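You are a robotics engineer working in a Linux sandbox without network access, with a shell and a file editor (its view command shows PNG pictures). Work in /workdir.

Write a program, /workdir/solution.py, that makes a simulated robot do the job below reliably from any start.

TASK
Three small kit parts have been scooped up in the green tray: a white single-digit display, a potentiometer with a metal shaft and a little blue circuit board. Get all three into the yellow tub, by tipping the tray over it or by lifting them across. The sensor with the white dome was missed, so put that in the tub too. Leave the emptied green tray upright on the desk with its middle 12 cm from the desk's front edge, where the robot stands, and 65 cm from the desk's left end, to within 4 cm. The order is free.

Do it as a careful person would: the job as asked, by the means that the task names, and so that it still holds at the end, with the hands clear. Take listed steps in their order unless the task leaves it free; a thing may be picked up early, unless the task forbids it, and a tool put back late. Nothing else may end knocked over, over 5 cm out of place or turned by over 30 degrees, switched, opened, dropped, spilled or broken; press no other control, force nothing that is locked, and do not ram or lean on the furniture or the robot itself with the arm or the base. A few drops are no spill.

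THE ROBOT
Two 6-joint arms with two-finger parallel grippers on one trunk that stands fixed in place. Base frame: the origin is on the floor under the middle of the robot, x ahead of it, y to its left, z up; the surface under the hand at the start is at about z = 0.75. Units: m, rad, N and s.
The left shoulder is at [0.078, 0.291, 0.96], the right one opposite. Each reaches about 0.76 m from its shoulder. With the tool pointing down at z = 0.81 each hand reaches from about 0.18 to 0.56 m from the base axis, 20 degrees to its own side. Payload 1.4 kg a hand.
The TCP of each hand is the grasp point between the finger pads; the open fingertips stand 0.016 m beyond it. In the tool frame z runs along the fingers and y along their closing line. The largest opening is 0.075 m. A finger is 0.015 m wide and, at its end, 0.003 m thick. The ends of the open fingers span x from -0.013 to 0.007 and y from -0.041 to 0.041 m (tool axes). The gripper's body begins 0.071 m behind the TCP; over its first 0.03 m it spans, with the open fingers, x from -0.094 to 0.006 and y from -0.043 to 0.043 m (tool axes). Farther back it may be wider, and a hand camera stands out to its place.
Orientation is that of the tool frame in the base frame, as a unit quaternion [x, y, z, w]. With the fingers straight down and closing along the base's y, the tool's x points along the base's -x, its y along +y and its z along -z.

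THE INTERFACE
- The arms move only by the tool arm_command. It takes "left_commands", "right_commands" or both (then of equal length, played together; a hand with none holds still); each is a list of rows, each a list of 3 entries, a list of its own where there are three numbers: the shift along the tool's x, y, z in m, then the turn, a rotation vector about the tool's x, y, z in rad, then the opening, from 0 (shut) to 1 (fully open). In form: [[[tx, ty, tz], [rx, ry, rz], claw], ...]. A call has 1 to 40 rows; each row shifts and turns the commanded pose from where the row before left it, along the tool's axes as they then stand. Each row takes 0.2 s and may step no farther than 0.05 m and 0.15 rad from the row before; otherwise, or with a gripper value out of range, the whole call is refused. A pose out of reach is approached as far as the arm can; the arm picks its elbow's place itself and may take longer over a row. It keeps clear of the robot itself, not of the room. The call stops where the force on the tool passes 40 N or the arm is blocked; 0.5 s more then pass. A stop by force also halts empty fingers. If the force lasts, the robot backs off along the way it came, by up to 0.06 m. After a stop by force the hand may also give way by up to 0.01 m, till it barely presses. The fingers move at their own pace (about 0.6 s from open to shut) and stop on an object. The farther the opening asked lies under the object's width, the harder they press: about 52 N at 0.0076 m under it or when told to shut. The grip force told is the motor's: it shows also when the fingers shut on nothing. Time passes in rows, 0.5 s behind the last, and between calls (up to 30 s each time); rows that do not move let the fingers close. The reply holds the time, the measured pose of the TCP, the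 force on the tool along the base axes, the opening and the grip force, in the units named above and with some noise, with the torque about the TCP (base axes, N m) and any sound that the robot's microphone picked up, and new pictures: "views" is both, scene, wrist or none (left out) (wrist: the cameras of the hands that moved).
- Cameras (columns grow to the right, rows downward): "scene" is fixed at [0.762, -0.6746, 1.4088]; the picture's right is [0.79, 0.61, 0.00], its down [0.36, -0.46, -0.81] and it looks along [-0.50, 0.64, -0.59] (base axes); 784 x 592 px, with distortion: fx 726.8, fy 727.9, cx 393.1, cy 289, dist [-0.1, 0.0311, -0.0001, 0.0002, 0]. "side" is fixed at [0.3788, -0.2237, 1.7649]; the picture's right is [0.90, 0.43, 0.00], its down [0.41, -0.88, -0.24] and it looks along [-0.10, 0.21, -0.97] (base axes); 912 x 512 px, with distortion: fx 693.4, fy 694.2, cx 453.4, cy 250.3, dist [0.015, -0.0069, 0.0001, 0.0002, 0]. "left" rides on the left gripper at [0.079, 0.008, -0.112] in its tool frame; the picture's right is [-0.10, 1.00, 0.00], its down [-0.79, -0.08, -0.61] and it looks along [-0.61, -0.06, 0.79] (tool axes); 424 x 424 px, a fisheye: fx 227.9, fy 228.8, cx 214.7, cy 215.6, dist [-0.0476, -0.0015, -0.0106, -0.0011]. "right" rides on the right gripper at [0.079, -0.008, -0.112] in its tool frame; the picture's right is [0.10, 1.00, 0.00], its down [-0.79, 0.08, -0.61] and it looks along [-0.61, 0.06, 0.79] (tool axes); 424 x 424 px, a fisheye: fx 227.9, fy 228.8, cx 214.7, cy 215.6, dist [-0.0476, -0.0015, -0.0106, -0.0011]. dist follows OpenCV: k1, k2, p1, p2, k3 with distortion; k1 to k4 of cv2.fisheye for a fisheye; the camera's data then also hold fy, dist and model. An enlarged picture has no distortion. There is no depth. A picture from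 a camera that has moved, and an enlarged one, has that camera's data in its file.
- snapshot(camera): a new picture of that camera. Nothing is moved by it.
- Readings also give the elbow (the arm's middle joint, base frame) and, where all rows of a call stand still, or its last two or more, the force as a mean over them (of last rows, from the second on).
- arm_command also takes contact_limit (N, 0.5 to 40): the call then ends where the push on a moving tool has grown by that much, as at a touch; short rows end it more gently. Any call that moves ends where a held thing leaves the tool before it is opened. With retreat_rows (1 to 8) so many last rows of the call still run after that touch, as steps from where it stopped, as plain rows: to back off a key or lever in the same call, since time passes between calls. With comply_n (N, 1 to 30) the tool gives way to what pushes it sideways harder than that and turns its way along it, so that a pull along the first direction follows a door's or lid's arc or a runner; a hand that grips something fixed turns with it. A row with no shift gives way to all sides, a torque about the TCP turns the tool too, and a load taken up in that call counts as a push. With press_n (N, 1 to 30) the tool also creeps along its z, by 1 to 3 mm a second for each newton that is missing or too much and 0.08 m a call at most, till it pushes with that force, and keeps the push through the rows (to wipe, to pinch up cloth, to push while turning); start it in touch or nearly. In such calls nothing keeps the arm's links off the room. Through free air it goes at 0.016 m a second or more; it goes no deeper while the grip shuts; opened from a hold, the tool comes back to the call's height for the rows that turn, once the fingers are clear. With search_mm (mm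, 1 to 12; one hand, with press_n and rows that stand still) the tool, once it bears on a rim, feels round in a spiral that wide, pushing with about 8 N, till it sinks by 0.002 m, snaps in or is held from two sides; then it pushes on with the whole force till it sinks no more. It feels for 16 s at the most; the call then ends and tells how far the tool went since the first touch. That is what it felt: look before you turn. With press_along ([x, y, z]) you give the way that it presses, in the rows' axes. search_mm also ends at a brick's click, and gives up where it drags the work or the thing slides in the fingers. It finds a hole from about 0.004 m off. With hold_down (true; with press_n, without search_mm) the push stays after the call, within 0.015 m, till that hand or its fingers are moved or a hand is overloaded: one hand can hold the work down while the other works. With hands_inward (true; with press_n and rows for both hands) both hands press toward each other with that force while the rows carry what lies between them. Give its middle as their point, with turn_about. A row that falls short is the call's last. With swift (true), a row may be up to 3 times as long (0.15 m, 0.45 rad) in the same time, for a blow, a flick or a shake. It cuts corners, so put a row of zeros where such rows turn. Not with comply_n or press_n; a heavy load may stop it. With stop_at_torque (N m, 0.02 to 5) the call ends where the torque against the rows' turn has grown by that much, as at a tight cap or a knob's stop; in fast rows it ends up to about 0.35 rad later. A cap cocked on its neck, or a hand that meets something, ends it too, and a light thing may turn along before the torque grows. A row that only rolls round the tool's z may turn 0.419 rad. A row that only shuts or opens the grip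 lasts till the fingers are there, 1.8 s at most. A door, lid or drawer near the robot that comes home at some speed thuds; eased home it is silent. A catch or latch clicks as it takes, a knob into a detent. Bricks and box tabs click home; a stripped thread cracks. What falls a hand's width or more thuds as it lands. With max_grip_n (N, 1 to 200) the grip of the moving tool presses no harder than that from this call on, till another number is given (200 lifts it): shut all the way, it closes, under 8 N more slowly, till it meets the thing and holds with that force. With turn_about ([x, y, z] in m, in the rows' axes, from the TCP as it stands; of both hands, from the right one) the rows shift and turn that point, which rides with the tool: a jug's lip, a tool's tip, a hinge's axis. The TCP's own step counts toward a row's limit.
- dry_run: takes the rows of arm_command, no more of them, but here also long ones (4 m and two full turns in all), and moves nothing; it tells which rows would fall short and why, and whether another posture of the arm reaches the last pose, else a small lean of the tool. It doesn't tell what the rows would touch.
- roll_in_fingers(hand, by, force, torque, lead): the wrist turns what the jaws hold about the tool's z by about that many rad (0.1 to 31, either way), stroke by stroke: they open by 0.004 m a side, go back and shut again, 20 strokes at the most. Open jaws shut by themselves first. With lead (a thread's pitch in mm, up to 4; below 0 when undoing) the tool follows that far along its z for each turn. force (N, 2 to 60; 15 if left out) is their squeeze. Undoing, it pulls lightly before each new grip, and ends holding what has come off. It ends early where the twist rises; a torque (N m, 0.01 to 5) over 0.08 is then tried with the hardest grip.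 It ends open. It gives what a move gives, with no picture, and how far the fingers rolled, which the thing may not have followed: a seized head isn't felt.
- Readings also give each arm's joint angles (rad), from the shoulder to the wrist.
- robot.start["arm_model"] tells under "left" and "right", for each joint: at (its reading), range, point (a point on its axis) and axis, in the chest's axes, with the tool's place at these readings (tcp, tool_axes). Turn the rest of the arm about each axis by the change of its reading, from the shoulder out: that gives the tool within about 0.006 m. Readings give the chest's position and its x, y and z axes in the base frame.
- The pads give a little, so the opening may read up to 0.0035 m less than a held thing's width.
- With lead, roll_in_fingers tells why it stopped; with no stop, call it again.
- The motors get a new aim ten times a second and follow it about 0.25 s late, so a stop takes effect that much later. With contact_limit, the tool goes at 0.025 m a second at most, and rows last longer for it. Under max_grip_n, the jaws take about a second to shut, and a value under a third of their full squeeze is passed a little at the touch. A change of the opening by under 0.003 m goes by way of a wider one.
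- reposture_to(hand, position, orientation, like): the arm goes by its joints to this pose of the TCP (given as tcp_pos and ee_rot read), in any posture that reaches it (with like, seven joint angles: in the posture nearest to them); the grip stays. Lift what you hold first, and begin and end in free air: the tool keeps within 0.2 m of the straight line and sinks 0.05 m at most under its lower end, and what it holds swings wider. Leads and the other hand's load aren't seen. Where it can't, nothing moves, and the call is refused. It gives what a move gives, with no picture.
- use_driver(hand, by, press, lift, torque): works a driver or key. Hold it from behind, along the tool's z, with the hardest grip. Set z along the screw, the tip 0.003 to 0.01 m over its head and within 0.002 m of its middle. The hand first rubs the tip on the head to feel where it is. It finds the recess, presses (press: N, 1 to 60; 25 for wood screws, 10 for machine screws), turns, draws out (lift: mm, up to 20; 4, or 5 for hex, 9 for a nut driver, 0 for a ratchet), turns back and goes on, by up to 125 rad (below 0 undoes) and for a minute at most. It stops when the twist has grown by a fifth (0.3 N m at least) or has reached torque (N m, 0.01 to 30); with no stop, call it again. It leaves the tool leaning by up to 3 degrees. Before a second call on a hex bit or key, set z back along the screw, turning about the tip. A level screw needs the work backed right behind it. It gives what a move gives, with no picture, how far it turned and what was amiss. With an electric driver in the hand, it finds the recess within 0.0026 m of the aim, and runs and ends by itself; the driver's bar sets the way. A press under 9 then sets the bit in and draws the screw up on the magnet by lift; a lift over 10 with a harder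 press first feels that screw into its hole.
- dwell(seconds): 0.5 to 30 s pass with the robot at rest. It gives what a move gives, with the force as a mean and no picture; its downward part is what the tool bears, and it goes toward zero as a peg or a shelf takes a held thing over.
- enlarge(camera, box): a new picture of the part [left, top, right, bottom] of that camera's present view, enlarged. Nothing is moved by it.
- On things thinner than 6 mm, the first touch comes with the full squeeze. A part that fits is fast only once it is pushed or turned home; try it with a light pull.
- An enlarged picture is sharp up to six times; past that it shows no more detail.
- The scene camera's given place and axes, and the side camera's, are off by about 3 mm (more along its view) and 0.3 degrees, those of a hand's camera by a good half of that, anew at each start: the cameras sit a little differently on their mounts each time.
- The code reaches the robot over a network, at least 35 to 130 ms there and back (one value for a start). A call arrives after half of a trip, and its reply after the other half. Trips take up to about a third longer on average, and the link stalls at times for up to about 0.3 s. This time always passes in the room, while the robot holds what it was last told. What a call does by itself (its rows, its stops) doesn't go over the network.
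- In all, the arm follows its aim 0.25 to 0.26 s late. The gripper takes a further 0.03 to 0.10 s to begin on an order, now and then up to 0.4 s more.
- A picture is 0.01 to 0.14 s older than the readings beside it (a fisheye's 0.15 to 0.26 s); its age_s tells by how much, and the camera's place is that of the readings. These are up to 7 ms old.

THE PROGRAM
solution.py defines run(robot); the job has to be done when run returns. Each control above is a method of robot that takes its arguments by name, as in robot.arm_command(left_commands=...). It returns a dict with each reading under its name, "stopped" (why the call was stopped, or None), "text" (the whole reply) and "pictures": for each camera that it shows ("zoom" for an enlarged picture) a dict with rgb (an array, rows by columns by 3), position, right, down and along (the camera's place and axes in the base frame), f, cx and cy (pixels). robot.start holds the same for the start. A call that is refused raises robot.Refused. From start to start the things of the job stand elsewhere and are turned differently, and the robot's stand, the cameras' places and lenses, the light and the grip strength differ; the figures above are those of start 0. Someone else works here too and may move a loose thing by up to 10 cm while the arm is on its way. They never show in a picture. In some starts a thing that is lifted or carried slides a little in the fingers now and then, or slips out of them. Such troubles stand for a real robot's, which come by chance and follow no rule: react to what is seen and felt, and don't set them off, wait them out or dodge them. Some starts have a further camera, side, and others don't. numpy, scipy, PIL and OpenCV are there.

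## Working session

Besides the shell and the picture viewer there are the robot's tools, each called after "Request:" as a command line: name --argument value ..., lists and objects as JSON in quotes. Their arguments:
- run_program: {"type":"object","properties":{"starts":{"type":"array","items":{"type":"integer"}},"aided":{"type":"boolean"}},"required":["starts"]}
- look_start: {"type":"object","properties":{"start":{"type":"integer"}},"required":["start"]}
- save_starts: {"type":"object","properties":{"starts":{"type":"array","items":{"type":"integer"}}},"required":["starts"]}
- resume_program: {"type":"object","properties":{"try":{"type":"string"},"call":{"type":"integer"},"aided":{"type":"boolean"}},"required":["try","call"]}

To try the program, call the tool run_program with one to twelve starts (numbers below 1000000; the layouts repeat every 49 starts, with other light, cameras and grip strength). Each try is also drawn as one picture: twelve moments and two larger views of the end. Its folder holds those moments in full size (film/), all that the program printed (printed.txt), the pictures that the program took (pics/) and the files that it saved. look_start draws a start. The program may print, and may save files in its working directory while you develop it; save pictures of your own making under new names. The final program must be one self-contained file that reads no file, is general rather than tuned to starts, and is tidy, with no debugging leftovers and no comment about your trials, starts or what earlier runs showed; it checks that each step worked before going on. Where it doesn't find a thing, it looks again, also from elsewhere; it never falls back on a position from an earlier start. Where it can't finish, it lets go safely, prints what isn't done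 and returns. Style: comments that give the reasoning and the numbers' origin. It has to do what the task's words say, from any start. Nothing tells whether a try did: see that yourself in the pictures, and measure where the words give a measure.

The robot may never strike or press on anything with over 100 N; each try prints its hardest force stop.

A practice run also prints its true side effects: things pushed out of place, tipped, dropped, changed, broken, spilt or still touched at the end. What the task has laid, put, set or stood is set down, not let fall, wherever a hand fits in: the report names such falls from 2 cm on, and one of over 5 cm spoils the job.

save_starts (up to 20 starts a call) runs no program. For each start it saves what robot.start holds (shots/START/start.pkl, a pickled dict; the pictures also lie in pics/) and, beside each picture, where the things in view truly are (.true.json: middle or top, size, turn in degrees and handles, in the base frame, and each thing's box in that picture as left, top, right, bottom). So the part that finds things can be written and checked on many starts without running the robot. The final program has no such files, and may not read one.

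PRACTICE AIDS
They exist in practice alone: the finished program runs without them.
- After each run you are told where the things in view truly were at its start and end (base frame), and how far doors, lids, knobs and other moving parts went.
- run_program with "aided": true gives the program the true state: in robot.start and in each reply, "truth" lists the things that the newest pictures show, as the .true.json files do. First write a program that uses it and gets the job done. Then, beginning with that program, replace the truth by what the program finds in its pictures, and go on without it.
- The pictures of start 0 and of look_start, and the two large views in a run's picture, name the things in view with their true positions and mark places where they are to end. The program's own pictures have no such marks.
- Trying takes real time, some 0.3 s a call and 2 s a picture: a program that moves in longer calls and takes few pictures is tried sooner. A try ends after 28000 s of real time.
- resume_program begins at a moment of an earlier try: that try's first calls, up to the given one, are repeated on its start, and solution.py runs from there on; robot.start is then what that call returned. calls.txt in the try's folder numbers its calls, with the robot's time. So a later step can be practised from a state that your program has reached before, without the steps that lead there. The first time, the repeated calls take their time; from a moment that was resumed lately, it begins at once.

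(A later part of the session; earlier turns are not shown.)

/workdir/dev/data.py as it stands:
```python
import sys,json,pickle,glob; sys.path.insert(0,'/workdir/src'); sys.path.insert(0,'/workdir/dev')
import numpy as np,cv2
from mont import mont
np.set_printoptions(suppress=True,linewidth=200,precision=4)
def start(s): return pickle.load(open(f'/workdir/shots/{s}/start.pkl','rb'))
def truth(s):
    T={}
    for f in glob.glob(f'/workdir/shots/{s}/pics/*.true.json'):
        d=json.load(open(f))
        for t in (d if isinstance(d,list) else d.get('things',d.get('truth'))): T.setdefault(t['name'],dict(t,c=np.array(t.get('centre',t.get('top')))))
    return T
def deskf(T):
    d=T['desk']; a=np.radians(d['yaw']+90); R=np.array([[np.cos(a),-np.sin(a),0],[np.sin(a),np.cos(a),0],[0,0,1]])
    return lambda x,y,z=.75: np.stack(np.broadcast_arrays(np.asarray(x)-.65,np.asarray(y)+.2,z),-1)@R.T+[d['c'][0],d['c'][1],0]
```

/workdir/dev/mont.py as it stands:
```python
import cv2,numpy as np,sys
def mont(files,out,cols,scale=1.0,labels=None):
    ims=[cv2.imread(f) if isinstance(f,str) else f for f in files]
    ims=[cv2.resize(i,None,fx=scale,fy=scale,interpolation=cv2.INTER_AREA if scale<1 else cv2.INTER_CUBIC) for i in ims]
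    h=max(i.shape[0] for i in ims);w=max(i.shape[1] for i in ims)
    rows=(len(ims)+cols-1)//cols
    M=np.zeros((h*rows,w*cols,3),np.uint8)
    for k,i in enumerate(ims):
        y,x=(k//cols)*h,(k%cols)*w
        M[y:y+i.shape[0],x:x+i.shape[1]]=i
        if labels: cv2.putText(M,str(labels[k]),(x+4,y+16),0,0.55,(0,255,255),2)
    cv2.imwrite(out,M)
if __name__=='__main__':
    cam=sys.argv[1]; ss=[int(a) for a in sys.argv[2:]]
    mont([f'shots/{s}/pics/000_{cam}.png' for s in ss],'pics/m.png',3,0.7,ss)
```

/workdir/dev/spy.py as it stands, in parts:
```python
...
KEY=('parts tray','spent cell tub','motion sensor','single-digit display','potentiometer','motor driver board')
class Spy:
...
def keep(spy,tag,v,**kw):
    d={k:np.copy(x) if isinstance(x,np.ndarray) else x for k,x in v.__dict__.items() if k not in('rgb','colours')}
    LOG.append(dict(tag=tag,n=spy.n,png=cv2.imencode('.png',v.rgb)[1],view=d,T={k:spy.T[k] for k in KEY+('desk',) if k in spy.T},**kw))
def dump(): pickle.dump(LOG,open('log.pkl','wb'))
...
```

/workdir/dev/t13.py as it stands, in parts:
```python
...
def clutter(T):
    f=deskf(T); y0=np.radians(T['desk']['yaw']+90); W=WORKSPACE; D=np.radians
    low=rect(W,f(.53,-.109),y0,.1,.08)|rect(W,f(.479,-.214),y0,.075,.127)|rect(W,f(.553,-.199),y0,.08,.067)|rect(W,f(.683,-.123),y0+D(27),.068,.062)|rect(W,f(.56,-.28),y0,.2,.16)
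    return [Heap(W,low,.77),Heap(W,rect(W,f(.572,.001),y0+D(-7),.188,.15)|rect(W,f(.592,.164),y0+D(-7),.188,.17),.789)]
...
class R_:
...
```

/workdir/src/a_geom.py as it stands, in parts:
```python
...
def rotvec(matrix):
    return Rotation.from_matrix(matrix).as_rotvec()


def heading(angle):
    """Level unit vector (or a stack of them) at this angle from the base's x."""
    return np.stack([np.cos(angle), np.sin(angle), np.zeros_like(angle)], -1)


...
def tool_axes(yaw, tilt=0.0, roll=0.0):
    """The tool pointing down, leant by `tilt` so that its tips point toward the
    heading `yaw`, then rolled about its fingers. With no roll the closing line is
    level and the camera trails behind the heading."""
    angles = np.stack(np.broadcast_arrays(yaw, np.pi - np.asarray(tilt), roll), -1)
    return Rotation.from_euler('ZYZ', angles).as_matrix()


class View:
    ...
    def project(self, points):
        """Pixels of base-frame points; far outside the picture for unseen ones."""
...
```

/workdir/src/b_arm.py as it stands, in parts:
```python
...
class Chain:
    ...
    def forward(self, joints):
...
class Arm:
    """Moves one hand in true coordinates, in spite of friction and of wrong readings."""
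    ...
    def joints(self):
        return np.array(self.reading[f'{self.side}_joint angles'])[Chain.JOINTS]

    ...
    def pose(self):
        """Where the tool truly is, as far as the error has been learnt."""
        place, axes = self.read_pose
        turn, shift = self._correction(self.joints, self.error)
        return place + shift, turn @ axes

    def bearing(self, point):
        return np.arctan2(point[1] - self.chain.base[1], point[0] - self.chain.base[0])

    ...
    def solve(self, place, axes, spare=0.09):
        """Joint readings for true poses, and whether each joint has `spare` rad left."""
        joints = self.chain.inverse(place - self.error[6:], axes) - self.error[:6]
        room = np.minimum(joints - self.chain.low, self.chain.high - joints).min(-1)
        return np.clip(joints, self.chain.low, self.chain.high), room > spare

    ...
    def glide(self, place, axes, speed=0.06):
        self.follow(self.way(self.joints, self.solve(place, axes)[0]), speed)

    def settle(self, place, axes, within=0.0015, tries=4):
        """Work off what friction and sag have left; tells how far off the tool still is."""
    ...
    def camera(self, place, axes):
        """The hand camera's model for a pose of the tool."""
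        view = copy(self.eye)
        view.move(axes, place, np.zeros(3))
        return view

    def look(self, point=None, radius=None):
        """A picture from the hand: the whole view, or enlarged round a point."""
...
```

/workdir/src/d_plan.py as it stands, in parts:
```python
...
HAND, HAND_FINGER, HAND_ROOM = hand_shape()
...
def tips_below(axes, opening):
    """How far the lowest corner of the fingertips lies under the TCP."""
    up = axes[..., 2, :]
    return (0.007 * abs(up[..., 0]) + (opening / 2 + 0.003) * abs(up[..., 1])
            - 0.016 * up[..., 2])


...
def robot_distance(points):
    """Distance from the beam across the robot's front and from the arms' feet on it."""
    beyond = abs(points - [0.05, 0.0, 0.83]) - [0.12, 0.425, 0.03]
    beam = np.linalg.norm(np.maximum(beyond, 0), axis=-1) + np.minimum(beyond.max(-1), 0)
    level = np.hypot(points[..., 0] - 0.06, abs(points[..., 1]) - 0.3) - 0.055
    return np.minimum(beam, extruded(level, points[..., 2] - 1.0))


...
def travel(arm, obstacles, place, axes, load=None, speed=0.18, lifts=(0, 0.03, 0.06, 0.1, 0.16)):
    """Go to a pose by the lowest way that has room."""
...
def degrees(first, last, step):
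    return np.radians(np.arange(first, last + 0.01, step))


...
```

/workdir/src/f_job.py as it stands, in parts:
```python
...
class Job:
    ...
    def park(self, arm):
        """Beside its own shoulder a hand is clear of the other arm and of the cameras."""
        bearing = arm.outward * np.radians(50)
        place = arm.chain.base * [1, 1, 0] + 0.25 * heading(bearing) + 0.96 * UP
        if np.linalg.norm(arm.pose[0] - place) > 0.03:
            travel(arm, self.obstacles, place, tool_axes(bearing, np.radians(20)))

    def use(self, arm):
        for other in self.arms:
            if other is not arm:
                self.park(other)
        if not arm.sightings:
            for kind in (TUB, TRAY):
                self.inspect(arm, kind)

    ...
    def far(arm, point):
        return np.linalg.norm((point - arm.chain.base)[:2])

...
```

Request:
run_program --starts '[0,6,8]' --aided true

```text
start 0: the program ran to its end; ended at 468 s after 315 calls; force stops 0; side effects: parts tray tipped; picture: runs/010_start0/film.png
truly, at the start (base frame, m): motion sensor middle [0.619, -0.107, 0.764], turned -34.0 degrees; spent cell tub top [0.281, -0.13, 0.752], turned 21.0 degrees; motor driver board middle [0.437, 0.1, 0.76], turned -90.0 degrees; single-digit display middle [0.375, 0.097, 0.759], turned -90.0 degrees; potentiometer middle [0.406, 0.105, 0.762], turned -90.0 degrees; parts tray middle [0.392, 0.11, 0.763], turned 0.0 degrees; desk middle [0.65, -0.2, 0.375], turned -90.0 degrees; remote right key middle [0.515, -0.37, 0.759], slid to -0.0 (shut 0.0, open 0.0); remote three key middle [0.511, -0.352, 0.759], slid to -0.0 (shut 0.0, open 0.0); remote six key middle [0.509, -0.342, 0.759], slid to -0.0 (shut 0.0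, open 0.0); remote nine key middle [0.506, -0.332, 0.759], slid to -0.0 (shut 0.0, open 0.0); remote hash key middle [0.504, -0.322, 0.759], slid to -0.0 (shut 0.0, open 0.0); remote up key middle [0.529, -0.378, 0.759], slid to -0.0 (shut 0.0, open 0.0); remote ok key middle [0.526, -0.368, 0.759], slid to -0.0 (shut 0.0, open 0.0); remote down key middle [0.524, -0.359, 0.759], slid to -0.0 (shut 0.0, open 0.0); remote two key middle [0.521, -0.349, 0.759], slid to -0.0 (shut 0.0, open 0.0)
truly, at the end (base frame, m): motion sensor middle [0.619, -0.107, 0.764], turned -34.0 degrees; spent cell tub top [0.282, -0.131, 0.752], turned 22.0 degrees; single-digit display middle [0.263, -0.14, 0.758], turned -156.0 degrees; potentiometer middle [0.287, -0.112, 0.762], turned -35.0 degrees; desk middle [0.65, -0.2, 0.375], turned -90.0 degrees; remote right key middle [0.515, -0.37, 0.759], slid to -0.0 (shut 0.0, open 0.0); pliers middle [0.492, 0.66, 0.758], turned -98.0 degrees; remote three key middle [0.511, -0.352, 0.759], slid to -0.0 (shut 0.0, open 0.0); remote six key middle [0.509, -0.342, 0.759], slid to -0.0 (shut 0.0, open 0.0); remote nine key middle [0.506, -0.332, 0.759], slid to -0.0 (shut 0.0, open 0.0); remote hash key middle [0.504, -0.322, 0.759], slid to -0.0 (shut 0.0, open 0.0); remote up key middle [0.529, -0.378, 0.759], slid to -0.0 (shut 0.0, open 0.0); remote ok key middle [0.526, -0.368, 0.759], slid to -0.0 (shut 0.0, open 0.0); remote down key middle [0.524, -0.359, 0.759], slid to -0.0 (shut 0.0, open 0.0); remote two key middle [0.521, -0.349, 0.759], slid to -0.0 (shut 0.0, open 0.0); remote five key middle [0.519, -0.34, 0.759], slid to -0.0 (shut 0.0, open 0.0)
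truly, parts that move: remote right key slides from 0 (shut) to 0 (open) mm: -0 at the start, -0 to -0 on the way, -0 at the end; remote three key slides from 0 (shut) to 0 (open) mm: -0 at the start, -0 to -0 on the way, -0 at the end; remote six key slides from 0 (shut) to 0 (open) mm: -0 at the start, -0 to -0 on the way, -0 at the end; remote nine key slides from 0 (shut) to 0 (open) mm: -0 at the start, -0 to -0 on the way, -0 at the end; remote hash key slides from 0 (shut) to 0 (open) mm: -0 at the start, -0 to -0 on the way, -0 at the end; remote up key slides from 0 (shut) to 0 (open) mm: -0 at the start, -0 to -0 on the way, -0 at the end; remote ok key slides from 0 (shut) to 0 (open) mm: -0 at the start, -0 to -0 on the way, -0 at the end; remote down key slides from 0 (shut) to 0 (open) mm: -0 at the start, -0 to -0 on the way, -0 at the end
TROUBLE the green tray was not seen from close by
TROUBLE the green tray was not seen from close by
TROUBLE the green tray was not seen from close by
TROUBLE the left arm was stopped: stopped in row 23 (left hand): the arm was blocked (arm near the robot's body); the commanded pose is now the measured one
TROUBLE the green tray was not seen from close by
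TROUBLE the green tray was not seen from close by
TROUBLE the green tray was not seen from close by
TROUBLE the green tray was not seen from close by
in tub [0, 1, 1, 0] tray [-426. -386.]

start 6: the program ran to its end; ended at 280 s after 448 calls; force stops 0; side effects: none; picture: runs/010_start6/film.png
truly, at the start (base frame, m): motion sensor middle [0.433, -0.514, 0.764], turned -79.0 degrees; spent cell tub top [0.207, -0.235, 0.752], turned -18.0 degrees; motor driver board middle [0.45, -0.238, 0.76], turned -135.0 degrees; single-digit display middle [0.404, -0.197, 0.759], turned -135.0 degrees; potentiometer middle [0.432, -0.213, 0.762], turned -135.0 degrees; parts tray middle [0.426, -0.2, 0.763], turned -45.0 degrees; desk middle [0.389, -0.601, 0.375], turned -135.0 degrees; spent cell tub middle [0.207, -0.235, 0.775], turned -18.0 degrees; sealed character display pack middle [0.258, -0.49, 0.761], turned -45.0 degrees; sealed controller board pack middle [0.372, -0.456, 0.76], turned -45.0 degrees; jumper wire middle [0.427, -0.398, 0.755], turned -45.0 degrees; jumper wire middle [0.433, -0.399, 0.755], turned -45.0 degrees; ultrasonic sensor middle [0.345, -0.498, 0.759], turned -150.0 degrees; sealed diode pack middle [0.321, -0.532, 0.758], turned -45.0 degrees; rainbow ribbon cable middle [0.459, -0.413, 0.766], turned -45.0 degrees; clear kit box middle [0.476, -0.404, 0.77], turned -52.0 degrees
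truly, at the end (base frame, m): motion sensor middle [0.433, -0.514, 0.764], turned -79.0 degrees; spent cell tub top [0.207, -0.235, 0.752], turned -18.0 degrees; motor driver board middle [0.45, -0.238, 0.76], turned -135.0 degrees; single-digit display middle [0.404, -0.197, 0.759], turned -135.0 degrees; potentiometer middle [0.432, -0.213, 0.762], turned -135.0 degrees; parts tray middle [0.426, -0.2, 0.763], turned -45.0 degrees; desk middle [0.389, -0.601, 0.375], turned -135.0 degrees; spent cell tub middle [0.207, -0.235, 0.775], turned -18.0 degrees; sealed character display pack middle [0.258, -0.49, 0.761], turned -45.0 degrees; sealed controller board pack middle [0.372, -0.456, 0.76], turned -45.0 degrees; jumper wire middle [0.427, -0.398, 0.755], turned -45.0 degrees; jumper wire middle [0.433, -0.399, 0.755], turned -45.0 degrees; potentiometer shaft middle [0.437, -0.225, 0.762], turned to 0.0 degrees (shut 0.0, open 300.0); ultrasonic sensor middle [0.345, -0.498, 0.759], turned -150.0 degrees; sealed diode pack middle [0.321, -0.532, 0.758], turned -45.0 degrees; rainbow ribbon cable middle [0.459, -0.413, 0.766], turned -45.0 degrees
truly, parts that move: potentiometer shaft turns from 0 (shut) to 300 (open) degrees: 0 at the start, 0 to 0 on the way, 0 at the end
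TROUBLE the yellow tub was not seen from close by
TROUBLE the yellow tub was not seen from close by
TROUBLE the yellow tub was not seen from close by
TROUBLE the yellow tub was not seen from close by
TROUBLE the yellow tub was not seen from close by
TROUBLE the yellow tub was not seen from close by
TROUBLE the yellow tub was not seen from close by
TROUBLE the yellow tub was not seen from close by
TROUBLE the yellow tub was not seen from close by
TROUBLE the yellow tub was not seen from close by
TROUBLE the yellow tub was not seen from close by
TROUBLE the yellow tub was not seen from close by
CRASH

start 8: the program ran to its end; ended at 263 s after 153 calls; force stops 0; side effects: none; picture: runs/010_start8/film.png
truly, at the start (base frame, m): motion sensor middle [0.719, -0.007, 0.764], turned -34.0 degrees; spent cell tub top [0.374, 0.068, 0.752], turned 136.0 degrees; motor driver board middle [0.537, 0.2, 0.76], turned -90.0 degrees; single-digit display middle [0.475, 0.197, 0.759], turned -90.0 degrees; potentiometer middle [0.506, 0.205, 0.762], turned -90.0 degrees; parts tray middle [0.493, 0.21, 0.763], turned 0.0 degrees; desk middle [0.75, -0.1, 0.375], turned -90.0 degrees; spent cell tub middle [0.374, 0.068, 0.775], turned 136.0 degrees; potentiometer shaft middle [0.518, 0.2, 0.762], turned to 0.0 degrees (shut 0.0, open 300.0); fan rig switch middle [0.599, -0.57, 0.779], slid to 0.0 (shut 0.0, open 0.008); fresh alkaline cell middle [0.657, -0.39, 0.761], turned -90.0 degrees; sleeved remote control middle [0.62, -0.244, 0.756], turned -168.0 degrees; jumper wire middle [0.634, 0.071, 0.755], turned 0.0 degrees; jumper wire middle [0.638, 0.074, 0.755], turned 0.0 degrees; fresh alkaline cell middle [0.674, -0.39, 0.761], turned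 -90.0 degrees; fan rig shaft middle [0.638, -0.624, 0.821], turned to 0.0 degrees (shut 0.0, open 360.0)
truly, at the end (base frame, m): motion sensor middle [0.739, -0.01, 0.764], turned -33.0 degrees; spent cell tub top [0.374, 0.068, 0.752], turned 136.0 degrees; motor driver board middle [0.378, 0.056, 0.764], turned -142.0 degrees; single-digit display middle [0.371, 0.082, 0.758], turned -171.0 degrees; potentiometer middle [0.359, 0.07, 0.764], turned -161.0 degrees; parts tray middle [0.379, 0.203, 0.762], turned 0.0 degrees; desk middle [0.75, -0.1, 0.375], turned -90.0 degrees; contact spring middle [0.772, -0.024, 0.761], slid to -0.0 (shut 0.0, open 0.008); jumper wire middle [0.723, 0.079, 0.756], turned 10.0 degrees; contact spring middle [0.778, -0.054, 0.761], slid to -0.0 (shut 0.0, open 0.008); black battery lead middle [0.748, -0.073, 0.754]; contact spring middle [0.808, -0.002, 0.761], slid to -0.0 (shut 0.0, open 0.008); red battery lead middle [0.75, -0.075, 0.755]; battery holder middle [0.796, -0.043, 0.76], turned 11.0 degrees; contact spring middle [0.814, -0.031, 0.761], slid to -0.0 (shut 0.0, open 0.008); sealed controller board pack middle [0.637, -0.01, 0.76], turned 2.0 degrees
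truly, parts that move: potentiometer shaft turns from 0 (shut) to 300 (open) degrees: 0 at the start, 0 to 0 on the way, 0 at the end; fan rig switch slides from 0 (shut) to 8 (open) mm: 0 at the start, 0 to 0 on the way, 0 at the end; fan rig shaft turns from 0 (shut) to 360 (open) degrees: 0 at the start, 0 to 0 on the way, 0 at the end; speed knob turns from 0 (shut) to 270 (open) degrees: 0 at the start, 0 to 0 on the way, 0 at the end; kit box lid turns from 0 (shut) to 186 (open) degrees: 186 at the start, 186 to 186 on the way, 186 at the end; left kit box clip turns from 0 (shut) to 80 (open) degrees: 80 at the start, 80 to 80 on the way, 80 at the end; contact spring slides from 0 (shut) to 8 (open) mm: -0 at the start, -0 to -0 on the way, -0 at the end
TROUBLE the fingers caught nothing
TROUBLE the right arm was stopped: stopped in row 4 (right hand): the held thing left the tool; the commanded pose is now the measured one
CRASH
```

```bash
cd /workdir; head -90 runs/010_start0/notes.txt | cut -c1-200; echo; head -8 runs/010_start6/notes.txt | cut -c1-200
```

```text
  6.8 #4 == tray
 14.1 #7 inspect left yellow tub [0.2 1.6] -0.5 [0.  0.5 0.2 2.  0.8 5.7] [  1. -12.   2.]
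 19.2 #10 inspect left green tray [-4.4  0.1] -0.7 [-0.9  0.   0.4  0.6 -0.8  4.3] [-1. -6. -3.]
 22.1 #13 inspect left green tray [-5.  -0.6] -1.0 [-1.3 -0.1  0.4  0.2 -1.3  3.9] [-4. -5. -3.]
 26.9 #16 glance green tray 3.3 [-2.4 -2. ] -1.2
 29.3 #18   settle 2.1 -> 1.2 in 1
 30.6 #19 lower left   1.0 y  35 t  3 r   0 err [ 0.4 -0.2 -0.4]
 30.6 #19   settle 0.6 -> 0.6 in 0
 33.0 #20   fingers 0.0 0.0012
 37.1 #22    MOVED motor driver board [0.436 0.1   0.768] -> [0.328 0.09  0.768] -90.0 1
 37.1 #22    MOVED single-digit display [0.374 0.097 0.768] -> [0.267 0.087 0.767] -90.0 1
 37.1 #22    MOVED potentiometer [0.406 0.105 0.77 ] -> [0.298 0.095 0.77 ] -90.0 1
 37.1 #22    MOVED parts tray [0.392 0.11  0.771] -> [0.284 0.1   0.771] 0.0 1
 38.0 #23   settle 1.3 -> 1.3 in 0
 39.8 #24   fingers 0.02 0.0201
 48.0 #28 == single-digit display
 60.9 #32 inspect right yellow tub [0.1 1.8] -0.3 [-0.3 -0.1 -0.1 -0.1  0.1  1.3] [ 0. -2.  1.]
 65.5 #35 inspect right green tray [-2.9  1.6] -0.9 [-0.3  0.7 -0.5 -0.3 -0.1  1.8] [-0. -5.  4.]
 70.2 #38 inspect right green tray [-3.5  0.8] -0.9 [-0.4  1.  -0.4 -0.3 -0.2  1.7] [ 0. -4.  6.]
 76.4 #41 inspect right green tray [-0.1  1.4] -1.2 [-0.2  0.9 -0.5 -0.3 -0.2  1.8] [-0. -5.  5.]
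 89.2 #47 inspect right green tray [-2.9  2.2] -0.9 [-0.3  1.  -0.4 -0.2 -0.1  1.7] [-0. -5.  5.]
 95.6 #51   settle 1.6 -> 1.6 in 0
 97.0 #52 lower right   3.1 y   8 t 15 r -20 err [0.  1.2 1.8]
 98.5 #54   settle 2.1 -> 1.6 in 2
100.9 #55    MOVED motor driver board [0.331 0.091 0.758] -> [0.335 0.092 0.758] -88.0 0
100.9 #55    MOVED potentiometer [0.299 0.095 0.76 ] -> [0.306 0.096 0.76 ] -90.0 21
100.9 #55    MOVED parts tray [0.286 0.1   0.762] -> [0.291 0.101 0.762] 1.0 0
100.9 #55   fingers 0.0 0.0189
102.6 #56    MOVED single-digit display [0.268 0.087 0.758] -> [0.266 0.083 0.793] -89.0 4
107.6 #57    MOVED single-digit display [0.266 0.083 0.793] -> [ 0.27 -0.13  0.82] -156.0 9
108.7 #59 glance yellow tub 3.4 [ 0.2 -1.1] -1.1
110.3 #60    MOVED single-digit display [ 0.27 -0.13  0.82] -> [ 0.268 -0.134  0.815] -156.0 9
111.3 #61    MOVED single-digit display [ 0.268 -0.134  0.815] -> [ 0.271 -0.133  0.809] -156.0 9
112.1 #62   settle 2.3 -> 1.6 in 1
114.3 #63 lower right   1.1 y -16 t  5 r   0 err [-2.7 -1.7 -2.1]
116.0 #64    MOVED single-digit display [ 0.271 -0.136  0.764] -> [ 0.262 -0.14   0.758] -157.0 0
116.0 #64   fingers 0.0276 0.0273
118.2 #65 == potentiometer
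126.7 #68 inspect right green tray [-4.3  1.1] -1.4 [-0.3  0.9 -0.5 -0.1 -0.2  1.9] [-0. -5.  5.]
134.9 #72   settle 1.7 -> 1.7 in 0
136.2 #73 lower right   6.5 y -60 t  6 r   0 err [-0.1 -0.4  3.3]
137.8 #75   settle 3.3 -> 3.0 in 2
140.4 #76    MOVED motor driver board [0.335 0.092 0.758] -> [0.336 0.088 0.758] -89.0 0
140.4 #76    MOVED parts tray [0.291 0.101 0.762] -> [0.291 0.095 0.762] 1.0 0
140.4 #76   fingers 0.0 0.0255
142.2 #77    MOVED potentiometer [0.306 0.097 0.761] -> [0.305 0.094 0.791] -91.0 23
146.3 #78    MOVED potentiometer [0.305 0.094 0.791] -> [ 0.283 -0.129  0.824] -67.0 19
147.3 #80 glance yellow tub 1.1 [ 0.6 -0.3] -1.3
150.7 #84   settle 3.4 -> 1.9 in 2
152.7 #85 lower right   3.0 y -15 t 10 r  -0 err [ 0.4  0.2 -1.1]
154.5 #86    MOVED potentiometer [ 0.286 -0.128  0.778] -> [ 0.286 -0.111  0.762] -36.0 90
154.5 #86   fingers 0.0345 0.0345
156.7 #87 == motor driver board
165.6 #90 inspect right green tray [-3.5  3.2] -1.4 [-0.2  0.9 -0.5 -0.1 -0.1  1.9] [-0. -4.  5.]
175.1 #97   settle 2.1 -> 1.2 in 3
176.4 #98 lower right   3.6 y  45 t 15 r  10 err [-0.   0.4  1.6]
177.2 #99   settle 1.7 -> 1.1 in 1
183.6 #100    MOVED parts tray [0.291 0.095 0.762] -> [0.286 0.096 0.762] 0.0 0
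183.6 #100   fingers 0.0 0.0294
185.4 #101    MOVED parts tray [0.286 0.096 0.762] -> [0.286 0.093 0.795] 0.0 1
189.4 #102    MOVED motor driver board [0.335 0.085 0.792] -> [ 0.287 -0.141  0.821] -67.0 10
189.4 #102    MOVED parts tray [0.286 0.093 0.795] -> [ 0.238 -0.152  0.82 ] 23.0 10
190.5 #104 SEARCH yellow tub
198.5 #107    MOVED motor driver board [ 0.287 -0.141  0.821] -> [ 0.222 -0.487  0.94 ] 131.0 5
198.5 #107    MOVED parts tray [ 0.238 -0.152  0.82 ] -> [ 0.265 -0.462  0.943] -140.0 5
198.5 #109 glance yellow tub 3.1 [0. 0.] 0.0
208.1 #110    MOVED motor driver board [ 0.222 -0.487  0.94 ] -> [ 0.279 -0.241  0.854] -116.0 11
208.1 #110    MOVED parts tray [ 0.265 -0.462  0.943] -> [ 0.239 -0.212  0.849] -25.0 11
212.1 #111    MOVED motor driver board [ 0.279 -0.241  0.854] -> [ 0.287 -0.144  0.818] -68.0 9
212.1 #111    MOVED parts tray [ 0.239 -0.212  0.849] -> [ 0.238 -0.155  0.818] 22.0 9
213.1 #112   settle 1.9 -> 1.9 in 0
215.3 #113    FORCE [-2.5, -0.9, 30.1] [0.2894, -0.1437, 0.8147]
215.3 #113 lower right   7.2 y  79 t  5 r   0 err [ 1.5 -0.3 28.1]
218.0 #114   fingers 0.0384 0.0381
219.6 #115 == tray
227.0 #118 SEARCH green tray
236.5 #126 SEARCH green tray
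242.2 #131 SEARCH green tray
244.4 #133 TROUBLE the green tray was not seen from close by
250.0 #138 == tray
259.1 #141 SEARCH green tray
264.8 #146 SEARCH green tray
270.2 #151 SEARCH green tray
272.1 #153 TROUBLE the green tray was not seen from close by
277.5 #158 == tray
286.7 #161 SEARCH green tray
292.5 #166 SEARCH green tray
297.6 #171 SEARCH green tray
299.7 #173 TROUBLE the green tray was not seen from close by
305.2 #174    MOVED motor driver board [ 0.286 -0.148  0.816] -> [ 0.15  -0.201  0.756] -61.0 24

  1.3 #1    TEXT None ["left hand out of reach, approached as far as the arm can: row 3 (row 3: the arm would meet the robot's body; short by 0.004 m and 0.017 rad)"]
  2.5 #2    TEXT None ["right hand out of reach, approached as far as the arm can: row 3 (row 3: the arm would meet the robot's body; short by 0.004 m and 0.035 rad)"]
  2.5 #4 == tray
  4.6 #5    TEXT None ["left hand out of reach, approached as far as the arm can: row 3 (row 3: the arm would meet the robot's body; short by 0.005 m and 0.017 rad)"]
  5.5 #6    TEXT None ["right hand out of reach, approached as far as the arm can: row 1 (row 1: the arm would meet the robot's body; short by 0.006 m and 0.017 rad)"]
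  6.6 #8 SEARCH yellow tub
 10.1 #11    TEXT None ["right hand out of reach, approached as far as the arm can: row 2 (row 2: the arm would meet the robot's body; short by 0.003 m and 0.017 rad)"]
 11.2 #14    TEXT None ["right hand out of reach, approached as far as the arm can: row 1 (row 1: the arm would meet the robot's body; short by 0.006 m and 0.017 rad)"]
```

View /workdir/runs/010_start0/film.png

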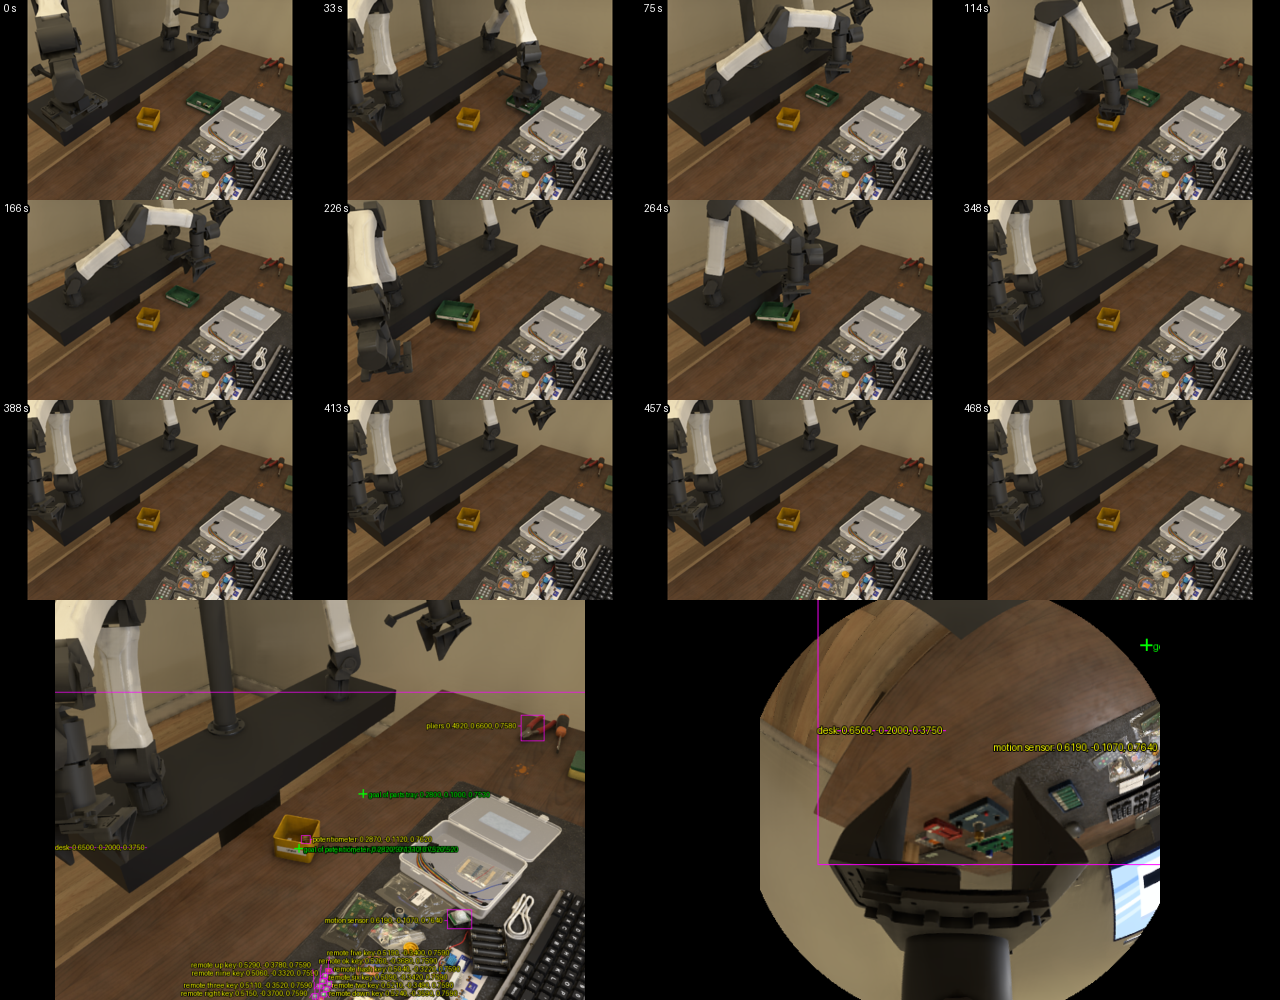

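```bash
cd /workdir/dev; cat > t14.py <<'E'
from data import *
from b_arm import *
from t13 import R_
ims=[];lab=[]
for s in (0,1,2,3,4,5,7,8):
    st=start(s)
    for side in('left','right'):
        a=Arm(R_(st),side); v=a.eye; w=a.width/2
        row=[]
        for sg in(-1,1):
            P=np.array([(x,sg*(w+y),.016) for x in(.007,-.007) for y in(0,.003)]); uv=v.project(P); c=uv.mean(0).round().astype(int)
            im=cv2.resize(np.clip(v.rgb[c[1]-14:c[1]+14,c[0]-11:c[0]+11,::-1]*1.7,0,255).astype(np.uint8),None,fx=10,fy=10,interpolation=cv2.INTER_CUBIC)
            for u in uv: cv2.circle(im,tuple(((u-c+[11,14]+.5)*10).astype(int)),3,(0,0,255),-1)
            row.append(im)
        ims.append(np.hstack(row)); lab.append(f'{s} {side}')
mont(ims,'/workdir/pics/m.png',4,1,lab)
E
python3 t14.py; cd ..; grep -v "settle\|inspect" runs/010_start8/notes.txt | tail -42 | cut -c1-170
```

```text
221.7 #125   fingers 0.0501 0.0504
223.5 #126 TROUBLE the fingers caught nothing
231.0 #132 == motion sensor
257.0 #149 lower right  31.2 y  15 t 60 r -50 err [ 3.   2.1 11.9]
261.7 #152    MOVED motion sensor [0.734 0.001 0.765] -> [ 0.741 -0.007  0.766] -29.0 13
261.7 #152    TEXT stopped in row 4 (right hand): the held thing left the tool; the commanded pose is now the measured one ['stopped in row 4 (right hand): the held thing
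261.7 #152 TROUBLE the right arm was stopped: stopped in row 4 (right hand): the held thing left the tool; the commanded pose is now the measured one
262.5 #153    MOVED motion sensor [ 0.741 -0.007  0.766] -> [ 0.739 -0.01   0.764] -33.0 0
262.5 #153    TEXT stopped in row 1 (right hand): the held thing left the tool; the commanded pose is now the measured one ['stopped in row 1 (right hand): the held thing
262.5 #153 Traceback (most recent call last):
  File "/workdir/dev/oracle.py", line 70, in go
    load=J.pick(arm,plan,b); J.deliver(arm,load); J.done=getattr(J,'done',[])+[n]
  File "/workdir/src/f_job.py", line 155, in pick
    width = arm.fingers(0.0, max_grip_n=20)
  File "/workdir/dev/spy.py", line 37, in g
    r=f(*a,**k)
  File "/workdir/src/b_arm.py", line 226, in fingers
    self._send([self.aim] * 5, **options)
    ~~~~~~~~~~^^^^^^^^^^^^^^^^^^^^^^^^^^^
  File "/workdir/src/b_arm.py", line 165, in _send
    raise Trouble(f"the {self.side} arm was stopped: {self.reading['stopped']}")
b_arm.Trouble: the right arm was stopped: stopped in row 4 (right hand): the held thing left the tool; the commanded pose is now the measured one

During handling of the above exception, another exception occurred:

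Traceback (most recent call last):
  File "/workdir/dev/oracle.py", line 12, in run
    try: go(S)
         ~~^^^
  File "/workdir/dev/oracle.py", line 74, in go
    if a.pose[0][2]<.83: a.glide(a.pose[0]+.04*UP,a.pose[1])
                         ~~~~~~~^^^^^^^^^^^^^^^^^^^^^^^^^^^^
  File "/workdir/src/b_arm.py", line 206, in glide
    self.follow(self.way(self.joints, self.solve(place, axes)[0]), speed)
    ~~~~~~~~~~~^^^^^^^^^^^^^^^^^^^^^^^^^^^^^^^^^^^^^^^^^^^^^^^^^^^^^^^^^^
  File "/workdir/src/b_arm.py", line 183, in follow
    self._send(aims[1:])
    ~~~~~~~~~~^^^^^^^^^^
  File "/workdir/src/b_arm.py", line 165, in _send
    raise Trouble(f"the {self.side} arm was stopped: {self.reading['stopped']}")
b_arm.Trouble: the right arm was stopped: stopped in row 1 (right hand): the held thing left the tool; the commanded pose is now the measured one
```

View /workdir/pics/m.png

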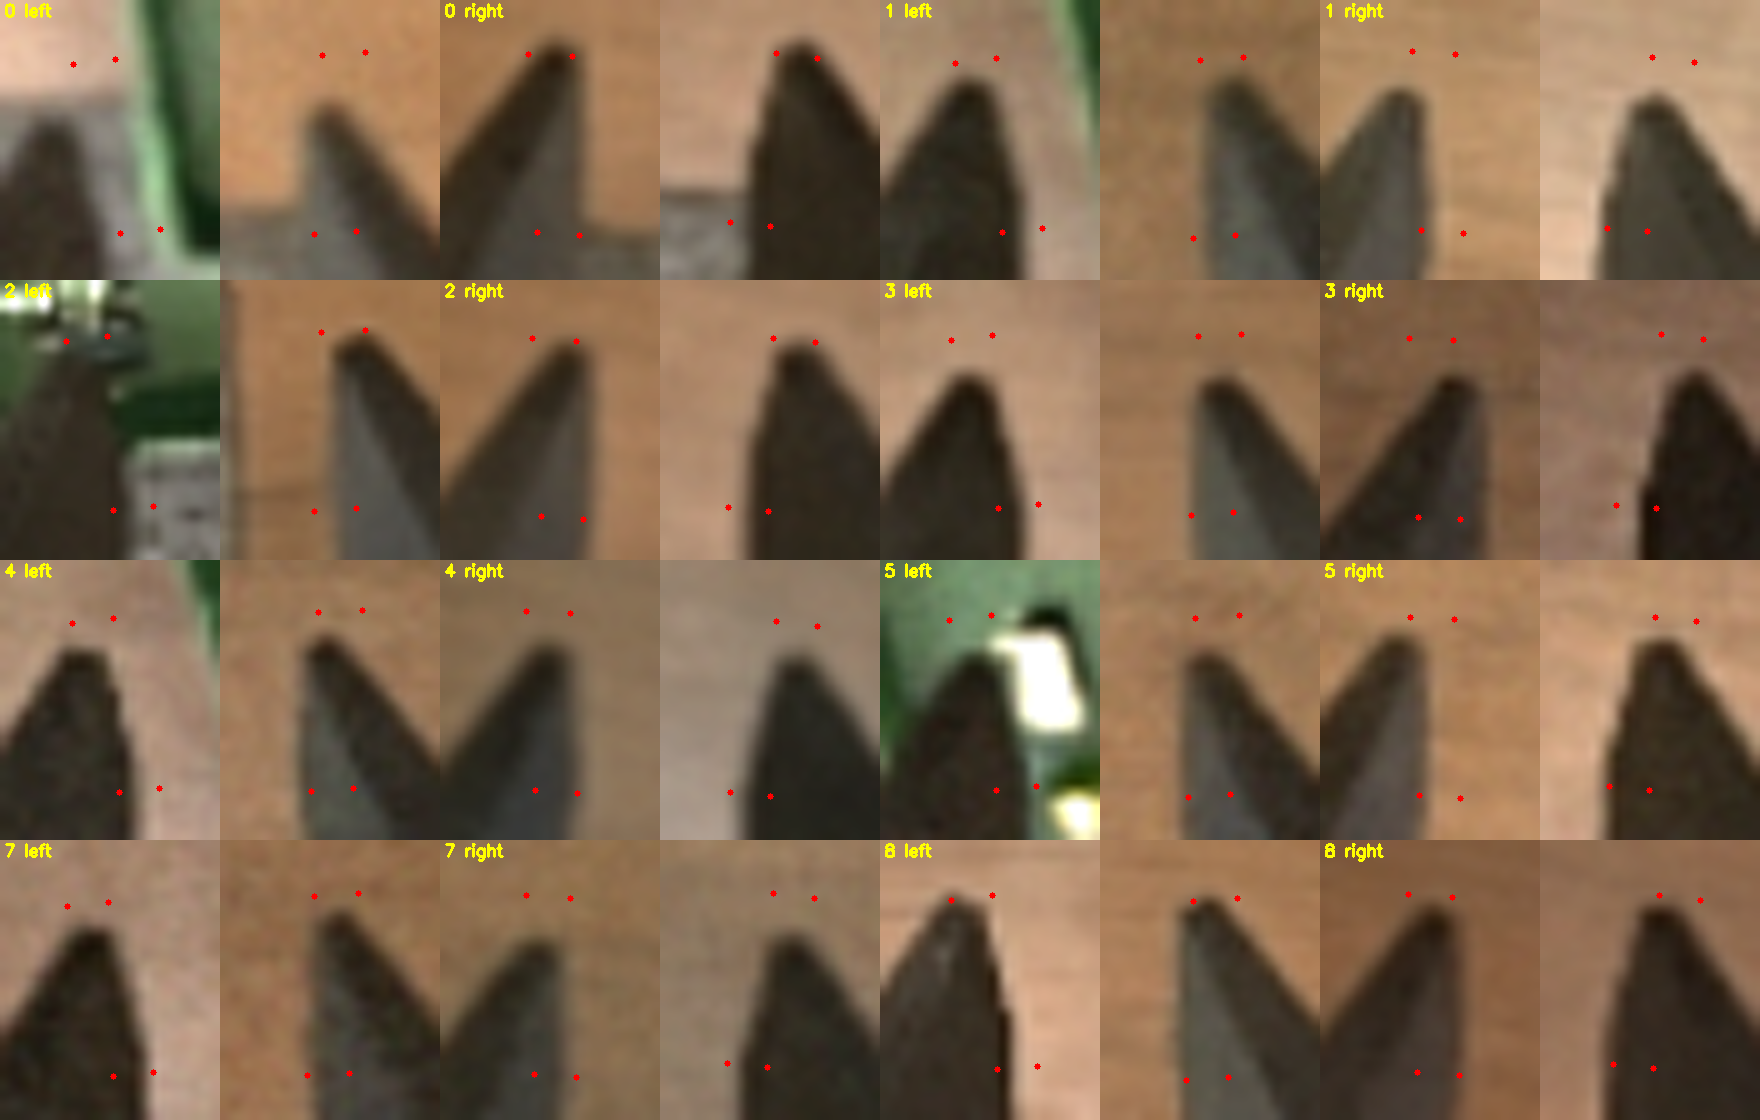

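```bash
cd /workdir/dev; cat > t15.py <<'E'
from t13 import *
import warnings; warnings.simplefilter('ignore')
for s in range(60):
    st=start(s)
    for side in('left','right'):
        a=Arm(R_(st),side); p,R=a.pose
        if p[2]<.95:
            pts=HAND@R.T+p
            print(s,side,p,np.degrees(Rotation.from_matrix(R).as_euler('ZYZ')).round(),a.joints.round(2),'cam',a.camera(p,R).position.round(3),round(robot_distance(pts).min(),3))
print(a.chain.low,a.chain.high,a.chain.points)
E
python3 t15.py; cd ..; cat > /tmp/v.py <<'E'
import sys; sys.path.insert(0,'/workdir/dev')
from mont import *
mont(['/workdir/shots/6/pics/000_scene.png','/workdir/shots/41/pics/000_scene.png'],'/workdir/pics/m.png',2,1.1)
E
python3 /tmp/v.py
```

```text
6 left [0.2426 0.3145 0.8754] [  2. 140.  17.] [ 0.   -0.9   2.86  0.5   1.59 -0.26] cam [0.113 0.341 0.915] -0.024
6 right [ 0.2442 -0.3116  0.8764] [  0. 140. -16.] [ 0.   -0.89  2.85  0.49  1.57 -0.29] cam [ 0.117 -0.342  0.917] -0.021
14 left [0.2401 0.3137 0.8729] [  1. 141.  18.] [ 0.01 -0.9   2.86  0.5   1.59 -0.28] cam [0.112 0.342 0.915] -0.023
14 right [ 0.2469 -0.3124  0.8786] [  0. 140. -16.] [-0.   -0.89  2.85  0.48  1.57 -0.28] cam [ 0.118 -0.341  0.917] -0.02
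18 left [0.3946 0.3005 0.8845] [-149.  179. -149.] [-0.    0.47  1.63  1.06  1.57 -0.  ] cam [0.316 0.309 0.998] 0.18
18 right [ 0.3977 -0.3006  0.8858] [-63. 179. -64.] [ 0.    0.47  1.62  1.05  1.58 -0.  ] cam [ 0.319 -0.307  0.999] 0.181
39 left [0.2417 0.312  0.8752] [ -0. 141.  15.] [-0.   -0.9   2.86  0.5   1.57 -0.27] cam [0.114 0.34  0.916] -0.024
39 right [ 0.2432 -0.3139  0.8756] [ -1. 141. -17.] [ 0.01 -0.89  2.85  0.49  1.59 -0.27] cam [ 0.114 -0.342  0.917] -0.022
41 left [0.2398 0.3123 0.8719] [ -0. 141.  15.] [-0.01 -0.9   2.86  0.5   1.57 -0.27] cam [0.112 0.341 0.913] -0.025
41 right [ 0.2429 -0.313   0.8745] [ -1. 140. -16.] [ 0.01 -0.9   2.86  0.49  1.59 -0.26] cam [ 0.115 -0.34   0.915] -0.024
55 left [0.2426 0.3146 0.8753] [  2. 140.  17.] [ 0.   -0.9   2.86  0.5   1.59 -0.26] cam [0.114 0.34  0.915] -0.024
55 right [ 0.2445 -0.3117  0.8763] [  0. 140. -16.] [ 0.   -0.89  2.85  0.49  1.57 -0.29] cam [ 0.116 -0.342  0.917] -0.02
[-2.5831 -1.5359  0.3005 -1.5359  0.0349 -2.0595] [3.0194 2.0595 3.0543 1.5359 3.1067 2.0595] [[ 0.0602 -0.3     0.9191]
 [ 0.0795 -0.3053  0.96  ]
 [ 0.1089 -0.3135  1.2222]
 [ 0.3518 -0.3811  1.2285]
 [ 0.3895 -0.3916  1.1543]
 [ 0.3512 -0.3814  1.1192]]
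```

View /workdir/pics/m.png

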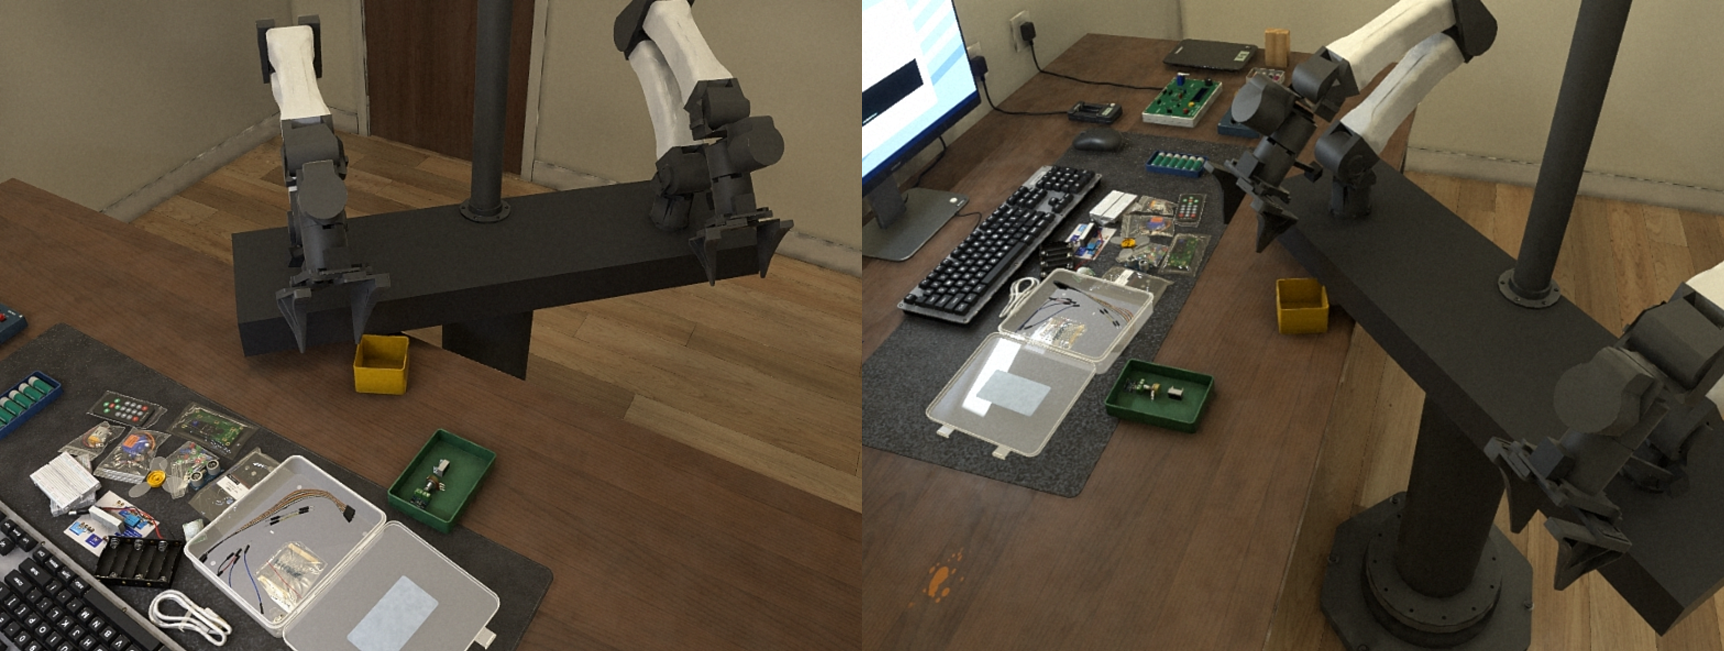

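```bash
cd /workdir; cat > dev/p1.py <<'E'
from oracle import *
def run(robot):
    S=Spy(robot); J=Job(S); T=S.T; rng=np.random.default_rng(int(T['desk']['c'][0]*1000))
    tb=lambda k,n:Bin(k,T[n]['c'],np.radians(T[n]['yaw']))
    J.bins={TRAY:tb(TRAY,KEY[0]),TUB:tb(TUB,KEY[1])}; J.clutter=clutter(T)
    for a in J.arms:
        p,R=a.pose
        if J.far(a,p)<.22: a.glide(p+.08*heading(a.bearing(p))+.04*UP,R)
        J.park(a); keep(S,'tips '+a.side,a.look(a.pose[0]+a.pose[1]@[0,0,.012],.048),pose=a.pose,w=a.width)
    for a in J.arms:
        J.use(a)
        keep(S,'tips '+a.side,a.look(a.pose[0]+a.pose[1]@[0,0,.012],.048),pose=a.pose,w=a.width)
        spot=deskf(T)(.35,.24) if a.side=='left' else deskf(T)(.33,-.27)
        if J.far(a,spot)<.2: spot=deskf(T)(.25,.06)
        R=tool_axes(a.bearing(spot),np.radians(15 if J.far(a,spot)<.52 else 33)); a.opening=.03; p=spot+UP*tips_below(R,.03)
        travel(a,J.obstacles,p+.04*UP,R); a.glide(p+.010*UP,R); a.settle(p+.010*UP,R,.001); o=[]
        for h in np.arange(.008,-.0121,-.002):
            a.glide(p+h*UP,R,.02); o.append('%.1f'%((a.pose[0][2]-tips_below(a.pose[1],.03)-.75)*1000))
        print(a.side,'contact',*o); a.glide(p+.05*UP,R)
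    if T['desk']['yaw']<-100:
        a=J.arms[1]; a.error[:]=0; travel(a,J.obstacles,np.array([.3,-.2,.88]),tool_axes(0,.1)); res=[]
        p0,R0=a.chain.forward(a.aim)
        while len(res)<150:
            p=np.array([rng.uniform(.18,.24),rng.uniform(-.27,-.12),rng.uniform(.77,.84)]); R=tool_axes(a.bearing(p)+rng.uniform(-1.2,1.2),rng.uniform(-.26,.35))
            pts=HAND.copy(); pts[:,1]+=HAND_FINGER*.015; P=pts@R.T+p; d=robot_distance(P)
            if not a.solve(p,R)[1] or not -.012<d.min()<.022: continue
            r=robot.dry_run(right_commands=[[((p-p0)@R0).tolist(),rotvec(R0.T@R).tolist(),.4]])
            res.append((d.min(),pts[d.argmin()],P[d.argmin()],r['text']))
        pickle.dump(res,open('dry.pkl','wb'))
    dump()
E
cat > solution.py <<'E'
import sys; sys.path.insert(0,'/workdir/dev')
from p1 import run
E
```

```text
(no output)
```

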